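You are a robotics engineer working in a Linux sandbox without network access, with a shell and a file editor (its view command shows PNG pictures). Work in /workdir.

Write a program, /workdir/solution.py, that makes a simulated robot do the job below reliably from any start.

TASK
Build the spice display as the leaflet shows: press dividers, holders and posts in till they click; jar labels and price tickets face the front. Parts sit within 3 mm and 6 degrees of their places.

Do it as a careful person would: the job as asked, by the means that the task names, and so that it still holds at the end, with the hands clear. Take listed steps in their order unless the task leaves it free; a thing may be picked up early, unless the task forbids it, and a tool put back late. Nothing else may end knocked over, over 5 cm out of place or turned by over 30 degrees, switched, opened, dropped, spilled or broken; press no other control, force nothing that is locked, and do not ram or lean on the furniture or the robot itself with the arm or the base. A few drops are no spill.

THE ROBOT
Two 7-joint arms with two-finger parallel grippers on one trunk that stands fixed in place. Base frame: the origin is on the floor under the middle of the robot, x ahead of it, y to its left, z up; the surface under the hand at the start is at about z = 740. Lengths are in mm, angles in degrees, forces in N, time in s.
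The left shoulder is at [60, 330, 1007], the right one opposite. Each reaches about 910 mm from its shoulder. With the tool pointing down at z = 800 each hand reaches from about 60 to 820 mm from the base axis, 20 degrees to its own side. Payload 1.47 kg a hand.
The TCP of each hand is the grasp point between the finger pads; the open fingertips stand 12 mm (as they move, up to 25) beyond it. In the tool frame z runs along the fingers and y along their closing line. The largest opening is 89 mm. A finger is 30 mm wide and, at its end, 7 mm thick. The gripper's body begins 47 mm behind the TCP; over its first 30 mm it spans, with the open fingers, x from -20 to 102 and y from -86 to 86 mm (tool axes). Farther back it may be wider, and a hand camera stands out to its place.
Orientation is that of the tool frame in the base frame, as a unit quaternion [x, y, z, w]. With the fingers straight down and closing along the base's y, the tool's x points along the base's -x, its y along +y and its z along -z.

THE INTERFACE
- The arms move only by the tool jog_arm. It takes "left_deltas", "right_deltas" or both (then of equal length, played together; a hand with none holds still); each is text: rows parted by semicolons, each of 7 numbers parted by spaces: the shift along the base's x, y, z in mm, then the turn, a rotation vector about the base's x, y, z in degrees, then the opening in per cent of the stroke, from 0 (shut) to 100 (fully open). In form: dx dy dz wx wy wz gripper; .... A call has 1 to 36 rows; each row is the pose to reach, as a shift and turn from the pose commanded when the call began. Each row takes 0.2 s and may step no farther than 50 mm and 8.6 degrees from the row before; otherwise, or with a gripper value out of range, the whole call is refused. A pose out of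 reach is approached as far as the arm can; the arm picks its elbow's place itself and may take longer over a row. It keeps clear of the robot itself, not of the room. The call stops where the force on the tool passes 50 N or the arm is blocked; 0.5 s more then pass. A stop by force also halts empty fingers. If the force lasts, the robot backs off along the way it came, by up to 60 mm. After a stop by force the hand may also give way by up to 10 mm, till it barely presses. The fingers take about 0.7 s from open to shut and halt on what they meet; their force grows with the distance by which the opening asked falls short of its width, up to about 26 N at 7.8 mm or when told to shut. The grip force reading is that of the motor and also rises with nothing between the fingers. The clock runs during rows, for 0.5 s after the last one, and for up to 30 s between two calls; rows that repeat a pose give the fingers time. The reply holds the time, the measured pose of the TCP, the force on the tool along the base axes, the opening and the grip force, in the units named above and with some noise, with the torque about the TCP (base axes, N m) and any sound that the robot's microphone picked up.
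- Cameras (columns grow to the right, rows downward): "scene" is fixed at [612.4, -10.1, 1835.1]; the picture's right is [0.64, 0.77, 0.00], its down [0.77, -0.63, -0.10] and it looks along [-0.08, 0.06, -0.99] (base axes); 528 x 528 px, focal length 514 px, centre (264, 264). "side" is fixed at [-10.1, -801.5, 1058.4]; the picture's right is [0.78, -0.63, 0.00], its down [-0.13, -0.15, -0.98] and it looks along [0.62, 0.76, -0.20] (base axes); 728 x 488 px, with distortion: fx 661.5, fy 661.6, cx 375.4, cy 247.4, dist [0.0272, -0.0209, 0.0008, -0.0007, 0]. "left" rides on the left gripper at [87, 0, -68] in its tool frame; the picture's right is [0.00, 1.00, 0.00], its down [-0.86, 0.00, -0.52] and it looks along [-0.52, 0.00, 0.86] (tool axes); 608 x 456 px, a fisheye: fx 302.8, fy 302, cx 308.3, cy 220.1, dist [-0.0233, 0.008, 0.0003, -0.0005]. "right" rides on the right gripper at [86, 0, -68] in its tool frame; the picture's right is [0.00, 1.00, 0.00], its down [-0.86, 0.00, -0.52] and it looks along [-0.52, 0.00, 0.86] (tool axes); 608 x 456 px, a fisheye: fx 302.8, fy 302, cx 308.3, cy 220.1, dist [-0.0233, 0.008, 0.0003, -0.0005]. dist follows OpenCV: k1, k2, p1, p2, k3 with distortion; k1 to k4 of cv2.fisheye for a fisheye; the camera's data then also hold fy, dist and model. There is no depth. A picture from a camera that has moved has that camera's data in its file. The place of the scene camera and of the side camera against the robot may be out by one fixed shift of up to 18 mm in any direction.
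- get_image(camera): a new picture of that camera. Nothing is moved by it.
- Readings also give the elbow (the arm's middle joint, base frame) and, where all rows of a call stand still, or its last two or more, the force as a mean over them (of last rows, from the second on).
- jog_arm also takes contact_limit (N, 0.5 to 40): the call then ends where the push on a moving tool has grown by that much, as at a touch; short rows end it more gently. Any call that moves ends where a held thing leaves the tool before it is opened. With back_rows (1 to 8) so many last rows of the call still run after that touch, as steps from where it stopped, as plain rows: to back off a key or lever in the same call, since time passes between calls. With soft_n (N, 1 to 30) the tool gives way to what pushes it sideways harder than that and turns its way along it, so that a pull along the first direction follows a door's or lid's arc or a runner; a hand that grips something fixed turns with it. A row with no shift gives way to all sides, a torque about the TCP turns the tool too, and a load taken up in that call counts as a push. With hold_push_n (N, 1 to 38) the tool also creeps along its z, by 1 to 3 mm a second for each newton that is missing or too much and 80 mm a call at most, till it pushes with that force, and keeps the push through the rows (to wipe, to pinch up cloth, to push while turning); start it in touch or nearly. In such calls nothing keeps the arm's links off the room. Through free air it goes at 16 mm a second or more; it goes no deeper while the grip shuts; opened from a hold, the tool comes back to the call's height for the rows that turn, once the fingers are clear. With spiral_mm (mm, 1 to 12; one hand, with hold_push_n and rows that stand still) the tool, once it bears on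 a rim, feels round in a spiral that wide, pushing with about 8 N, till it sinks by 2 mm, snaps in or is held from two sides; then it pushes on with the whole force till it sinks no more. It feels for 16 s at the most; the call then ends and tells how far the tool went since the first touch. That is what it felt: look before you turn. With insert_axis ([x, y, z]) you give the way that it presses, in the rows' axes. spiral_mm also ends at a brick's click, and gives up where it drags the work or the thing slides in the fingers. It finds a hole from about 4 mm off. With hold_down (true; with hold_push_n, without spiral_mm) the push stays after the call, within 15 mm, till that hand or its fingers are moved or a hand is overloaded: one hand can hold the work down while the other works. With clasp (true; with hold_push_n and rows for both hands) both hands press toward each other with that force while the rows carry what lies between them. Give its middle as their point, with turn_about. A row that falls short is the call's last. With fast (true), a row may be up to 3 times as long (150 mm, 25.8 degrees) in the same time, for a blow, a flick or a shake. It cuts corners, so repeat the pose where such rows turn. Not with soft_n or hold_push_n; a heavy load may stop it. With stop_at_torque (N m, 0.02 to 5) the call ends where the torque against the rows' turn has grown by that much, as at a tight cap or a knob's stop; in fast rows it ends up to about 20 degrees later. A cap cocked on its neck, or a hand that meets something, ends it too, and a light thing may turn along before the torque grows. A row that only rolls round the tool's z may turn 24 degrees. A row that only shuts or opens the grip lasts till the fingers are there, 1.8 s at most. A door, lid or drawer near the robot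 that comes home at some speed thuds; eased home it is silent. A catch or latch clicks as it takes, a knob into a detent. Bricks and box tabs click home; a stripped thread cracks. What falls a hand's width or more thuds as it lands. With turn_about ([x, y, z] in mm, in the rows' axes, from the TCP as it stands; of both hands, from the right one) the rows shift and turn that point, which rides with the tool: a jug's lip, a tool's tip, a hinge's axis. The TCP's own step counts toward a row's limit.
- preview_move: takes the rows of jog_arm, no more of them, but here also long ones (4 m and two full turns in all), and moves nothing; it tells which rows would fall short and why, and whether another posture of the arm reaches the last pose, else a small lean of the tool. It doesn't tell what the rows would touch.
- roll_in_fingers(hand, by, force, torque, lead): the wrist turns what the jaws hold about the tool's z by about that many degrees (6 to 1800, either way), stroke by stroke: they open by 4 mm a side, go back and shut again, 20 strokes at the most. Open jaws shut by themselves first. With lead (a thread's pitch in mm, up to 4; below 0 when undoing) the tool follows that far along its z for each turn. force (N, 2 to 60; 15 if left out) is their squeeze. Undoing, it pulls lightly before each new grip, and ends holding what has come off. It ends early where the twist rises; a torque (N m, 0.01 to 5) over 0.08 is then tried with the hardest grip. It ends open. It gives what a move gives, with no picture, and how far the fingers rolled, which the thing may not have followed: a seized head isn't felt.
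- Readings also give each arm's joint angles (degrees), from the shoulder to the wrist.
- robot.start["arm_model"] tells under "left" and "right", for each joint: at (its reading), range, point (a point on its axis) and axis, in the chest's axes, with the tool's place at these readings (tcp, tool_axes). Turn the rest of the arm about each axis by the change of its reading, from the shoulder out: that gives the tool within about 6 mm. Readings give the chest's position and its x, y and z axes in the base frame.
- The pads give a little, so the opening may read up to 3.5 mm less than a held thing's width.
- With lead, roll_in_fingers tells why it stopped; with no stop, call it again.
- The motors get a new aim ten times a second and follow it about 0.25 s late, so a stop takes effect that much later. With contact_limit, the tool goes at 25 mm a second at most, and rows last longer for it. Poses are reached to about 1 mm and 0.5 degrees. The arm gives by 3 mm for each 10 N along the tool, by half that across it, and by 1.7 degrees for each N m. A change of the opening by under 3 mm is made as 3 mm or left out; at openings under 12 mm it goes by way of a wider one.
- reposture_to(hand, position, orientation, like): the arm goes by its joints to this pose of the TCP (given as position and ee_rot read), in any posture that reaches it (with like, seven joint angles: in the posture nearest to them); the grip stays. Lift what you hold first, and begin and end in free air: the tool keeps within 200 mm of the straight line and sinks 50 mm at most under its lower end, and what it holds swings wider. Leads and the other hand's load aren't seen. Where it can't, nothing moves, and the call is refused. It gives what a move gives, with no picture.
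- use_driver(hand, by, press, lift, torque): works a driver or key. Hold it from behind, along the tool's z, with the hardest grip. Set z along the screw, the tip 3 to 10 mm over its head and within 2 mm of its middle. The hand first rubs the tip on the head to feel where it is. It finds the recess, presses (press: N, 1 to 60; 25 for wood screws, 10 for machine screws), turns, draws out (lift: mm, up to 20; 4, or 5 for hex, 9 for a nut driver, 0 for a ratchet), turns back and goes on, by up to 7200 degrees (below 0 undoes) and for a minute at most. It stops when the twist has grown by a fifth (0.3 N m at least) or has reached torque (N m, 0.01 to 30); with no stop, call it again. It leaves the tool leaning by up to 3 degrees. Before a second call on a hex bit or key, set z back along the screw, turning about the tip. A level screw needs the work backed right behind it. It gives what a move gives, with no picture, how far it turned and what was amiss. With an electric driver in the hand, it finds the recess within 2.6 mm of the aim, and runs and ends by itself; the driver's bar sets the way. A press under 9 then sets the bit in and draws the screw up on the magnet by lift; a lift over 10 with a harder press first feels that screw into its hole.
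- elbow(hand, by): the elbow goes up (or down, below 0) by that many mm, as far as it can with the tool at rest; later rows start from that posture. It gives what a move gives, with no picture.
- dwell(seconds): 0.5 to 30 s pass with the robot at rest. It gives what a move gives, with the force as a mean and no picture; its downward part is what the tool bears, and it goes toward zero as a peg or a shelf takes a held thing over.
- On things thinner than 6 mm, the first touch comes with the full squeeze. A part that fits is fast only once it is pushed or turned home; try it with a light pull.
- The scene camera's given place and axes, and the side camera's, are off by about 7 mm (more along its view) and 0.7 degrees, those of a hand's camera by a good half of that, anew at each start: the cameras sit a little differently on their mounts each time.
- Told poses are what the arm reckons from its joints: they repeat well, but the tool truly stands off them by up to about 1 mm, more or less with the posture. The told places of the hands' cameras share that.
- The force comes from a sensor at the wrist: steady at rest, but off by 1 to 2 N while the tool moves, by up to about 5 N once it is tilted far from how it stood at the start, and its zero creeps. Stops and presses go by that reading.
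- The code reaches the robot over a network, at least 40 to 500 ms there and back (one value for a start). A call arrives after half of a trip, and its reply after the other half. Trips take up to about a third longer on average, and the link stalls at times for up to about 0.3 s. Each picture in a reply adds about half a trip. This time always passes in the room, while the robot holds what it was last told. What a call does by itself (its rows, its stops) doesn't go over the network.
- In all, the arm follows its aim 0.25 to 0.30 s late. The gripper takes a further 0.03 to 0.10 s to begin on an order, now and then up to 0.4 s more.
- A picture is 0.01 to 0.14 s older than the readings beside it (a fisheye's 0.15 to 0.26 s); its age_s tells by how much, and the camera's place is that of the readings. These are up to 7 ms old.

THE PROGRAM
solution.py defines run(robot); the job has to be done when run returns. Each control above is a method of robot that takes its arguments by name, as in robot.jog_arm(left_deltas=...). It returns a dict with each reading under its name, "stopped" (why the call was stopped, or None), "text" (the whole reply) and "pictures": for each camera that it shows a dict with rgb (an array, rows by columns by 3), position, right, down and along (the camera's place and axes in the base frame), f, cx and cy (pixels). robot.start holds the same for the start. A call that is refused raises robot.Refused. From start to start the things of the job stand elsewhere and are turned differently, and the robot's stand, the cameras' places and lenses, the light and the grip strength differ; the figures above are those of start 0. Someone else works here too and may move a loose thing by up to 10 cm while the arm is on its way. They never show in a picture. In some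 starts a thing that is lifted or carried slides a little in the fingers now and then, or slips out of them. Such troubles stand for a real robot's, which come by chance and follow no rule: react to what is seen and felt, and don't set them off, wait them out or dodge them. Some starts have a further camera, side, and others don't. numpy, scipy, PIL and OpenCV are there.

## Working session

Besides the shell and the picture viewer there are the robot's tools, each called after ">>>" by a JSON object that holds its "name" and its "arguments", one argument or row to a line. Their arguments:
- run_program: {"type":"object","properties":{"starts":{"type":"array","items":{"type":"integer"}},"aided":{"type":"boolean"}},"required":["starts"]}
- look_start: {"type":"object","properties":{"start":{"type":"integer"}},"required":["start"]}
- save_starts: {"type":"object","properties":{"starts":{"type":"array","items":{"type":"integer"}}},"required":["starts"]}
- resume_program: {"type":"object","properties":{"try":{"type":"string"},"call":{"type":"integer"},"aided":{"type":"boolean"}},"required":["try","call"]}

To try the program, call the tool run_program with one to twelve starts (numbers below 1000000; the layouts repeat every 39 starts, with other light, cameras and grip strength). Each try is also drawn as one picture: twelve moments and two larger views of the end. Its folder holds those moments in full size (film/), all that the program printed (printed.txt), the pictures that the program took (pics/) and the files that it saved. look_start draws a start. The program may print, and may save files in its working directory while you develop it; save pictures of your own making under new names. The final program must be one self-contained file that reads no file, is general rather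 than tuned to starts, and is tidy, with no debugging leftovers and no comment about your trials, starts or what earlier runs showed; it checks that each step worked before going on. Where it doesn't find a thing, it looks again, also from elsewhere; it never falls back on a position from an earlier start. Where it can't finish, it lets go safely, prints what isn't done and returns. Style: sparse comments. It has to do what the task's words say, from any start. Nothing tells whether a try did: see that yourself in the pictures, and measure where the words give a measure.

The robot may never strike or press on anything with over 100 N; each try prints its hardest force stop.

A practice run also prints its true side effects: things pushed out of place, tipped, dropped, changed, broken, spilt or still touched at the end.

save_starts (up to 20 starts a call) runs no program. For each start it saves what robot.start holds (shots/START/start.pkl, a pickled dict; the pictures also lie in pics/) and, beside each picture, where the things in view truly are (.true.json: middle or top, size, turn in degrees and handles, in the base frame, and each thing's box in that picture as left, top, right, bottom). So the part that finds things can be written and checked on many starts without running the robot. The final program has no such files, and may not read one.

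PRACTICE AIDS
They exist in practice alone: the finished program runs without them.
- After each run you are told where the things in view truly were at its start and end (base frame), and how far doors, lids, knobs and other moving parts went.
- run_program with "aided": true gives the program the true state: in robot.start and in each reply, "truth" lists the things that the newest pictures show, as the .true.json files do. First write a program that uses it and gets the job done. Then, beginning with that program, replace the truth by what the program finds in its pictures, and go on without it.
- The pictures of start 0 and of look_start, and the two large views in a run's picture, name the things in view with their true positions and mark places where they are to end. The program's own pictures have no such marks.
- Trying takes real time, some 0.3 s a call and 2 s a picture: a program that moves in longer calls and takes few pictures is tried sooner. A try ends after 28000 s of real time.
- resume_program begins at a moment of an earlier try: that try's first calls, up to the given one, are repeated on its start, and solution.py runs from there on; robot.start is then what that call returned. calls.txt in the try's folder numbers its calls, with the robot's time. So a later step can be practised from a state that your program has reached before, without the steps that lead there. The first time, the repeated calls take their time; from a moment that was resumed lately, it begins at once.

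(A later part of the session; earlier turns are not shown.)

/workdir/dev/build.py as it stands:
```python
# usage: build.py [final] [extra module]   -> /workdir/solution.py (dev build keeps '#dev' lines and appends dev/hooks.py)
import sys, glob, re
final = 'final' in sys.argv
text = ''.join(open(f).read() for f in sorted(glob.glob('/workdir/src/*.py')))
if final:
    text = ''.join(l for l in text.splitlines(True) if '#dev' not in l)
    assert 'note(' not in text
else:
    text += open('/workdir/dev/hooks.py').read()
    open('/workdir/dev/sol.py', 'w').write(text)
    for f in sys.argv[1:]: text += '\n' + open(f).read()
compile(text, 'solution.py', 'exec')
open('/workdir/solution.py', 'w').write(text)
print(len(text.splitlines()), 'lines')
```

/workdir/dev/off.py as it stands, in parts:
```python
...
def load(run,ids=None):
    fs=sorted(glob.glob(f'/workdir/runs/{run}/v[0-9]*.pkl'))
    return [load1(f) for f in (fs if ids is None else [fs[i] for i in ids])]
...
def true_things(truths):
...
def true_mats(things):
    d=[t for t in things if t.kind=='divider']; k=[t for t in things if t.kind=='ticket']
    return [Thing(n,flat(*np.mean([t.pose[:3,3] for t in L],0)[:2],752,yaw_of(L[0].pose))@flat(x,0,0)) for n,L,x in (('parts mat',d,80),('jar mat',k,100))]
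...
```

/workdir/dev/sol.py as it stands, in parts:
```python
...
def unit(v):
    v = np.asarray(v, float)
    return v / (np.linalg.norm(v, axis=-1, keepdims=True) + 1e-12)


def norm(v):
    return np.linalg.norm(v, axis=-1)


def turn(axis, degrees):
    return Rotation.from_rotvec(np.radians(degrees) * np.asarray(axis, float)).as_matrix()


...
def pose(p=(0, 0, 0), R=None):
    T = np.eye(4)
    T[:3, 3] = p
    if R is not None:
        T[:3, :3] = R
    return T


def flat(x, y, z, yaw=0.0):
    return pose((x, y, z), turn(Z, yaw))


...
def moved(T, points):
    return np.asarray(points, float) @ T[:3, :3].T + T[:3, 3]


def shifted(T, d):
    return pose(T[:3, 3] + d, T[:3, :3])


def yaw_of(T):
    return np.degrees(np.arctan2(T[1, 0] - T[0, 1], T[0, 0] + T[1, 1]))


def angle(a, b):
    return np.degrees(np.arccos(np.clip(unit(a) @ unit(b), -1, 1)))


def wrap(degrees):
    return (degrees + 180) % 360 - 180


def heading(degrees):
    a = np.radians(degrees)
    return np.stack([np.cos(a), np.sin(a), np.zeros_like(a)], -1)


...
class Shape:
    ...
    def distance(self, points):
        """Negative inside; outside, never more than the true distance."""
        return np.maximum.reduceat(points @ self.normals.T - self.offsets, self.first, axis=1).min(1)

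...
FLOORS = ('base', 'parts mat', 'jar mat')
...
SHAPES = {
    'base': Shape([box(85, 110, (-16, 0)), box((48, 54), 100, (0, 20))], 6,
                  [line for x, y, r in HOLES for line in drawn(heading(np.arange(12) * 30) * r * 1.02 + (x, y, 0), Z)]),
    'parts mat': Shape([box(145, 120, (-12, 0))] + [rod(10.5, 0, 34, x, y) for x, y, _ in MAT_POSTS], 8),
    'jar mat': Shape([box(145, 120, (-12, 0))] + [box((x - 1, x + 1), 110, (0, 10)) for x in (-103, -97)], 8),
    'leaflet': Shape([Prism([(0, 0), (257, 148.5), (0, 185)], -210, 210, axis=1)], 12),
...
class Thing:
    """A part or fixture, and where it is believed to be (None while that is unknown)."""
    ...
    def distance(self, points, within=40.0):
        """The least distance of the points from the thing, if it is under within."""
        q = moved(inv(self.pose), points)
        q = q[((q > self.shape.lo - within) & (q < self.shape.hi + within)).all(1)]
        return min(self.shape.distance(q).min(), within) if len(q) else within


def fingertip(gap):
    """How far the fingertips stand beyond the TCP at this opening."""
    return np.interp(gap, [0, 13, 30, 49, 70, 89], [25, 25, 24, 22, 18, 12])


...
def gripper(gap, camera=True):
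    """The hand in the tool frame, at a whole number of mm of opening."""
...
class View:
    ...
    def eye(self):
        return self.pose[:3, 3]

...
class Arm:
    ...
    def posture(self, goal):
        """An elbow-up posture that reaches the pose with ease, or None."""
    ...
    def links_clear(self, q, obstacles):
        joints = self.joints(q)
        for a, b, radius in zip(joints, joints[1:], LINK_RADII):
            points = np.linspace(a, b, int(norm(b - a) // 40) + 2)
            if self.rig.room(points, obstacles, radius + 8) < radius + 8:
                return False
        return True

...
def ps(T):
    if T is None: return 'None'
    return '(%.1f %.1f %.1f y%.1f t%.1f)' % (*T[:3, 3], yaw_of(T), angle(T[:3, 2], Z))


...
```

```bash
cd /workdir && cat > src/d_plan.py <<'E'


# ---------------------------------------------------------------- grasps

# For each part: the closing line, the width along it, and points for the pads,
# each with how far the fingertips go past it and a cost.
PINCHES = {
    'divider': [(Y, 5, [((0, 0, 30), 10, 0), ((0, 0, 30), 4, 2), ((32, 0, 26), 10, 2), ((-32, 0, 26), 10, 2)]),
                (Z, 40, [((0, 0, 20), 3, 4)])],
    'post': [(heading(a), 13, [((0, 0, 98), 12, 0), ((0, 0, 60), 4.5, 2)]) for a in range(0, 180, 30)],
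    'holder': [(X, 9, [((0, 0, 13), 8, 0), ((0, 0, 16), 5, .4)]), (Y, 52, [((0, 0, 10), 4, 3)])],
    'ticket': [(X, 2, [((0, 0, 31), 6, 0), ((0, 0, 33), 3, .5)] + [((0, y, z), 4, 4) for y in (-17, 17) for z in (5, 20)])],
    'jar': [(heading(a), 46, [((0, 0, 76), 9, 0), ((0, 0, 79), 4.5, 1), ((0, 0, 36), 10, 3)]) for a in range(0, 180, 15)],
    'sign': [(X, 12, [((0, y, 42), 12, abs(y) / 30) for y in (0, 45, -45)]),
             (Z, 55, [((0, y, 27.5), 6, 3 + abs(y) / 45) for y in (0, 45, -45)])],
}
TURNS = {'divider': (0, 180), 'holder': (0, 180), 'sign': (0, 180), 'post': range(0, 360, 30)}
HOVER = 30


def apart(a, b, within=12.0):
    return min(a.distance(moved(b.pose, b.shape.points), within), b.distance(moved(a.pose, a.shape.points), within))


def hand_at(T, gap):
    return Thing('hand', T, shape=gripper(round(gap)))


def backed(T, distance):
    return shifted(T, -distance * T[:3, 2])


class Grasp:
    """A way to hold a part: the pose of the tool in the part's frame."""

    def __init__(self, kind, tcp, width, cost=0.0):
        self.kind, self.tcp, self.width, self.cost = kind, tcp, width, cost

    @functools.cached_property
    def possible(self):
        return apart(hand_at(self.tcp, self.width + 2), Thing(self.kind, np.eye(4))) > .3


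@functools.cache
def grasps(kind):
    found = []
    for axis, width, points in PINCHES[kind]:
        for (point, past, cost), degrees, s in itertools.product(points, range(0, 360, 15), (1, -1)):
            approach = turn(axis, degrees) @ (X if axis[2] else -Z)
            R = np.c_[np.cross(s * axis, approach), s * axis, approach]
            found.append(Grasp(kind, pose(point + approach * (past - fingertip(width)), R), width, cost))
    return found


class Stance:
    """An arm holding a part, by a grasp, where the part rests or is to rest."""

    def __init__(self, arm, grasp, where, placing):
        self.arm, self.grasp, self.where, self.placing = arm, grasp, where, placing
        self.tcp = where @ grasp.tcp
        self.tilt = angle(self.tcp[:3, 2], -Z)
        self.way = unit(Z - self.tcp[:3, 1] * self.tcp[2, 1])
        facing = np.arctan2(-self.tcp[0, 1], self.tcp[1, 1]) - np.arctan2(*(self.tcp[:3, 3] - arm.shoulder)[1::-1])
        self.twist = wrap(np.degrees(facing) - 180)
        stretch = max(norm(self.tcp[:3, 3] - 247 * self.tcp[:3, 2] - arm.shoulder) - 660, 0)
        self.cost = grasp.cost / 2 + (self.tilt / (22 if placing else 32)) ** 2 + (self.twist / 170) ** 4 + (stretch / 55) ** 2
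        self.gap = self.extra = None

    def hover(self):
        """The tool's pose with the fingertips above the part's top."""
        top = moved(self.where, SHAPES[self.grasp.kind].corners)[:, 2].max()
        return shifted(self.tcp, self.way * (top + HOVER - moved(self.tcp, gripper(round(self.gap)).corners)[:, 2].min()))

    def judge(self, obstacles):
        """Picks the opening to come or leave with, and returns the further cost of tight room; inf if it can't be done."""
        if self.extra is None:
            self.extra = self.tightness(obstacles)
        return self.extra

    def tightness(self, obstacles):
        arm, width = self.arm, self.grasp.width
        if norm(self.tcp[:3, 3] - 247 * self.tcp[:3, 2] - arm.shoulder) > 725 or not self.grasp.possible:
            return np.inf
        near = [t for t in obstacles if norm(t.centre - self.tcp[:3, 3]) < t.shape.radius + 260]
        if (least := self.spare(self.tcp, width + 1, near)) < 0:
            return np.inf
        for h in (0, 70):
            if (q := arm.posture(shifted(self.tcp, h * self.way))) is None or not arm.links_clear(q, obstacles):
                return np.inf
        for cost, more in enumerate((16, 11, 7, 4) if self.placing else (26, 18, 12, 8, 5)):
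            self.gap = min(max(width + more, 13), 88)
            if min(self.spare(shifted(self.tcp, h * self.way), self.gap, near) for h in (0, 12, 30, 55, 85)) >= min(more / 8, 2):
                return (.15 if self.placing else .35) * cost + .1 * max(5 - least, 0)
        return np.inf

    def spare(self, T, gap, obstacles):
        """Room beyond the least that the fingers need, and that the rest of the hand needs."""
        hand = hand_at(T, gap)
        points, fingers = moved(T, hand.shape.points), hand.shape.points[:, 2] > fingertip(gap) - 43
        floors = [t for t in obstacles if t.kind in FLOORS]
        if self.arm.rig.room(points[fingers], floors, 2) < 1.2:
            return -1.0
        spare = self.arm.rig.room(points[~fingers], obstacles, 11) - 5
        for thing in obstacles:
            if thing not in floors and norm(thing.centre - T[:3, 3]) < thing.shape.radius + 90 and spare >= 0:
                spare = min(spare, apart(hand, thing) - 1)
        return spare


def cheapest(options, obstacles, count=1):
    """Of (cost, stances) options, those few that cost least once their stances are judged."""
    best = []
    for cost, stances in sorted(options, key=lambda option: option[0]):
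        if len(best) >= count and cost >= best[count - 1][0]:
            break
        for stance in sorted(stances, key=lambda s: s.extra is None):
            if (cost := cost + stance.judge(obstacles)) == np.inf:
                break
        else:
            best = sorted(best + [(cost, stances)], key=lambda option: option[0])
    return best[:count]


def meeting(give, take, obstacles):
    """A pose in free air at which the part can pass from one grasp to the other, with its cost; None if there is none."""
    a, b = give.grasp.tcp, take.grasp.tcp
    if not 25 < angle(a[:3, 2], b[:3, 2]) < 125:
        return None
    room = min(apart(hand_at(backed(U, d), one.grasp.width + 16), hand_at(V, two.grasp.width), 15)
               for U, V, one, two in ((b, a, take, give), (a, b, give, take)) for d in (0, 20, 45))
    if room < 4:
        return None
    down, across = unit(a[:3, 2] + b[:3, 2]), unit(a[:3, 2] - b[:3, 2])
    middle = (give.arm.shoulder + take.arm.shoulder) / 2
    level = Rotation.align_vectors([-Z, unit(take.arm.shoulder - give.arm.shoulder)], [down, across])[0].as_matrix()
    choices = itertools.product((0, 25, -25, 50, -50), (0, 20, -20), (380, 460, 320), (-110, -60, -10))
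    for spin, lean, x, z in sorted(choices, key=lambda c: abs(c[0]) / 25 + abs(c[1]) / 20 + abs(c[2] - 380) / 60 + (c[3] + 110) / 70)[:45]:
        R = turn(Z, spin) @ turn(X, lean) @ level
        M = pose(middle + (x, 0, z) - R @ (a + b)[:3, 3] / 2, R)
        poses = [(s.arm, backed(M @ s.grasp.tcp, d)) for s in (give, take) for d in (0, 55)]
        if all(arm.rig.room(moved(T, gripper(60).points), obstacles, 25) >= 25 and arm.posture(T) is not None for arm, T in poses):
            return M, (15 - room) / 8 + (abs(spin) + abs(lean)) / 60
    return None


class Plan:
    """How a part gets to its goal: taken up by one stance, set down by another, between hands at meet if they differ."""

    def __init__(self, cost, pick, place, meet=None):
        self.cost, self.pick, self.place, self.meet = cost, pick, place, meet


def plan(arms, part, goals, obstacles, holding=None):
    """The best plan to bring the part to one of the goals, or None. holding: the stance of an arm that has it already."""
    goals = [goal @ flat(0, 0, 0, yaw) for goal in goals for yaw in TURNS.get(part.kind, (0,))]
    places_by = lambda arm, grasp: [s for goal in goals if goal[2, :3] @ grasp.tcp[:3, 2] < -.62 for s in [Stance(arm, grasp, goal, True)]]
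    if holding:
        picks = [holding]
    elif any(apart(Thing(part.kind, shifted(part.pose, h * Z)), t) < 0 for h in (10, 25, 45) for t in obstacles if t.kind in PINCHES):
        return None
    else:
        picks = [Stance(arm, grasp, part.pose, False) for grasp in grasps(part.kind) for arm in arms
                 if part.pose[2, :3] @ grasp.tcp[:3, 2] < -.48 and abs(part.pose[2, :3] @ grasp.tcp[:3, 1]) < .5]
    direct = cheapest([(pick.cost + place.cost + abs(pick.twist - place.twist) / 200, (pick, place))
                       for pick in picks for place in places_by(pick.arm, pick.grasp)], obstacles)
    plans = [Plan(cost, *stances) for cost, stances in direct]
    for arm in arms:
        if plans and min(p.cost for p in plans) < 6:
            break
        gives = cheapest([(s.cost, (s,)) for s in picks if s.arm is arm], obstacles, 24)
        takes = gives and cheapest([(s.cost, (s,)) for grasp in grasps(part.kind) for s in places_by(arm.other, grasp)], obstacles, 24)
        for cost, give, take in sorted(((a + b + 4, give, take) for a, (give,) in gives for b, (take,) in takes), key=lambda o: o[0]):
            if plans and cost >= min(p.cost for p in plans) - .5:
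                break
            if met := meeting(give, take, obstacles):
                plans.append(Plan(cost + met[1], give, take, met[0]))
    return min(plans, key=lambda p: p.cost, default=None)
E
python3 dev/build.py; cat > dev/layouts.py <<'E'
# true layouts from the saved starts (third holder and posts at their mat slots unless truth shows otherwise)
import sys; sys.path.insert(0,'/workdir/dev')
from off import *
def layout(s):
    L=[json.load(open(f)) for f in glob.glob(f'/workdir/shots/{s}/pics/*.true.json')]
    L=[l if isinstance(l,list) else l.get('things',l) for l in L]
    TT=true_things(L)
    return TT
if __name__=='__main__':
    for s in range(39):
        TT=layout(s); M=true_mats(TT)
        print(s,len(TT),[ps(m.pose) for m in M],[(t.kind[0],t.mid.tolist(),t.tilt,round(yaw_of(t.pose))) for t in TT if t.kind=='sign' or t.kind=='holder' and t.tilt>5])
E
python3 dev/layouts.py 2>&1 | sed 's/\.0//g' | cut -c1-190
```

```text
1409 lines
0 16 ['(548 -290 752 y0 t0)', '(548 310 752 y0 t0)'] [('s', [614, -290, 779], 0, 0)]
1 16 ['(598 -240 752 y0 t0)', '(598 360 752 y0 t0)'] [('s', [664, -240, 779], 0, 0), ('h', [689, -385, 746], 90, 72)]
2 16 ['(648 -340 752 y0 t0)', '(636.3 262.5 752 y2 t0)'] [('s', [694, -336, 779], 0, 180), ('h', [703, -196, 746], 90, 105)]
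3 16 ['(598 -240 752 y0 t0)', '(598 360 752 y0 t0)'] [('s', [664, -240, 779], 0, 0), ('h', [711, -90, 746], 90, 96), ('h', [672, -382, 746], 90, 79)]
4 16 ['(498.3 -240.4 752 y12 t0)', '(498 360 752 y0 t0)'] [('s', [538, -159, 779], 0, 20)]
5 16 ['(598 -290 752 y0 t0)', '(598 310 752 y0 t0)'] [('s', [664, -290, 779], 0, 0)]
6 16 ['(548 -140 752 y0 t0)', '(548 460 752 y0 t0)'] [('s', [614, -140, 779], 0, 0)]
7 16 ['(548 -240 752 y0 t0)', '(548 360 752 y0 t0)'] [('s', [619, -186, 779], 0, 167)]
8 16 ['(498.4 -194.8 752 y3 t0)', '(498 410 752 y0 t0)'] [('s', [564, -191, 779], 0, 3)]
9 16 ['(598 -140 752 y0 t0)', '(598 460 752 y0 t0)'] [('s', [664, -140, 779], 0, 0)]
10 16 ['(598 -240 752 y0 t0)', '(598 360 752 y0 t0)'] [('s', [647, -379, 777], 7, -179)]
11 16 ['(598 -140 752 y0 t0)', '(598 460 752 y0 t0)'] [('s', [664, -140, 779], 0, 0)]
12 16 ['(548 -340 752 y0 t0)', '(548 260 752 y0 t0)'] [('s', [614, -340, 779], 0, 0)]
13 16 ['(598 -240 752 y0 t0)', '(598 360 752 y0 t0)'] [('s', [664, -240, 779], 0, 0)]
14 16 ['(598 -240 752 y0 t0)', '(598 360 752 y0 t0)'] [('s', [664, -240, 779], 0, 0), ('h', [657, -391, 746], 90, -86)]
15 16 ['(598 -240 752 y0 t0)', '(598 360 752 y0 t0)'] [('s', [664, -240, 779], 0, 0)]
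16 16 ['(548 -290 752 y0 t0)', '(535.9 313.2 752 y3 t0)'] [('s', [614, -290, 779], 0, 0)]
17 16 ['(548 -290 752 y0 t0)', '(549.2 313.2 752 y3 t0)'] [('s', [614, -290, 779], 0, 0)]
18 16 ['(548 -340 752 y0 t0)', '(548 260 752 y0 t0)'] [('s', [597, -354, 779], 0, 3)]
19 16 ['(598 -240 752 y0 t0)', '(598 360 752 y0 t0)'] [('s', [664, -240, 779], 0, 0)]
20 16 ['(548 -290 752 y0 t0)', '(541.9 314.2 752 y3 t0)'] [('s', [623, -329, 779], 0, 3)]
21 16 ['(548 -190 752 y0 t0)', '(548 410 752 y0 t0)'] [('s', [692, -354, 749], 90, 113)]
22 16 ['(498 -290 752 y0 t0)', '(498 310 752 y0 t0)'] [('s', [564, -290, 779], 0, 0)]
23 16 ['(548 -290 752 y0 t0)', '(548 310 752 y0 t0)'] [('s', [614, -290, 779], 0, 0), ('h', [590, -440, 746], 90, -104)]
24 16 ['(548 -290 752 y0 t0)', '(548 310 752 y0 t0)'] [('s', [614, -290, 779], 0, 0)]
25 16 ['(598 -340 752 y0 t0)', '(598 260 752 y0 t0)'] [('s', [664, -340, 779], 0, 0)]
26 16 ['(448 -390 752 y0 t0)', '(449.6 207.4 752 y5 t0)'] [('s', [534, -528, 767], 0, 90)]
27 16 ['(498 -140 752 y0 t0)', '(498 460 752 y0 t0)'] [('s', [573, -183, 779], 0, -170)]
28 16 ['(601.2 -288 752 y0 t0)', '(598 310 752 y0 t0)'] [('s', [667, -287, 779], 0, 0)]
29 16 ['(548 -290 752 y0 t0)', '(548 310 752 y0 t0)'] [('s', [614, -290, 779], 0, 0)]
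30 16 ['(548 -290 752 y0 t0)', '(541.3 310.5 752 y2 t0)'] [('s', [614, -290, 779], 0, 0), ('h', [588, -434, 746], 90, 87)]
31 16 ['(498 -140 752 y0 t0)', '(497.6 458.4 752 y5 t0)'] [('s', [564, -140, 779], 0, 0), ('h', [623, -288, 746], 90, -95)]
32 16 ['(598 -190 752 y0 t0)', '(598 410 752 y0 t0)'] [('s', [664, -190, 779], 0, 0)]
33 16 ['(598 -240 752 y0 t0)', '(598 360 752 y0 t0)'] [('s', [703, -237, 779], 0, -73), ('h', [695, -389, 746], 90, -104)]
34 16 ['(548 -190 752 y0 t0)', '(548 410 752 y0 t0)'] [('s', [624, -260, 779], 0, 178)]
35 16 ['(598 -190 752 y0 t0)', '(598 410 752 y0 t0)'] [('s', [669, -336, 767], 0, -94)]
36 16 ['(598 -189.9 752 y12 t0)', '(598 410 752 y0 t0)'] [('s', [714, -145, 779], 0, -72)]
37 16 ['(498 -240 752 y0 t0)', '(498 360 752 y0 t0)'] [('s', [523, -383, 767], 0, 99)]
38 16 ['(548.8 -190.4 752 y4 t0)', '(548 410 752 y0 t0)'] [('s', [606, -325, 767], 0, -80)]
```

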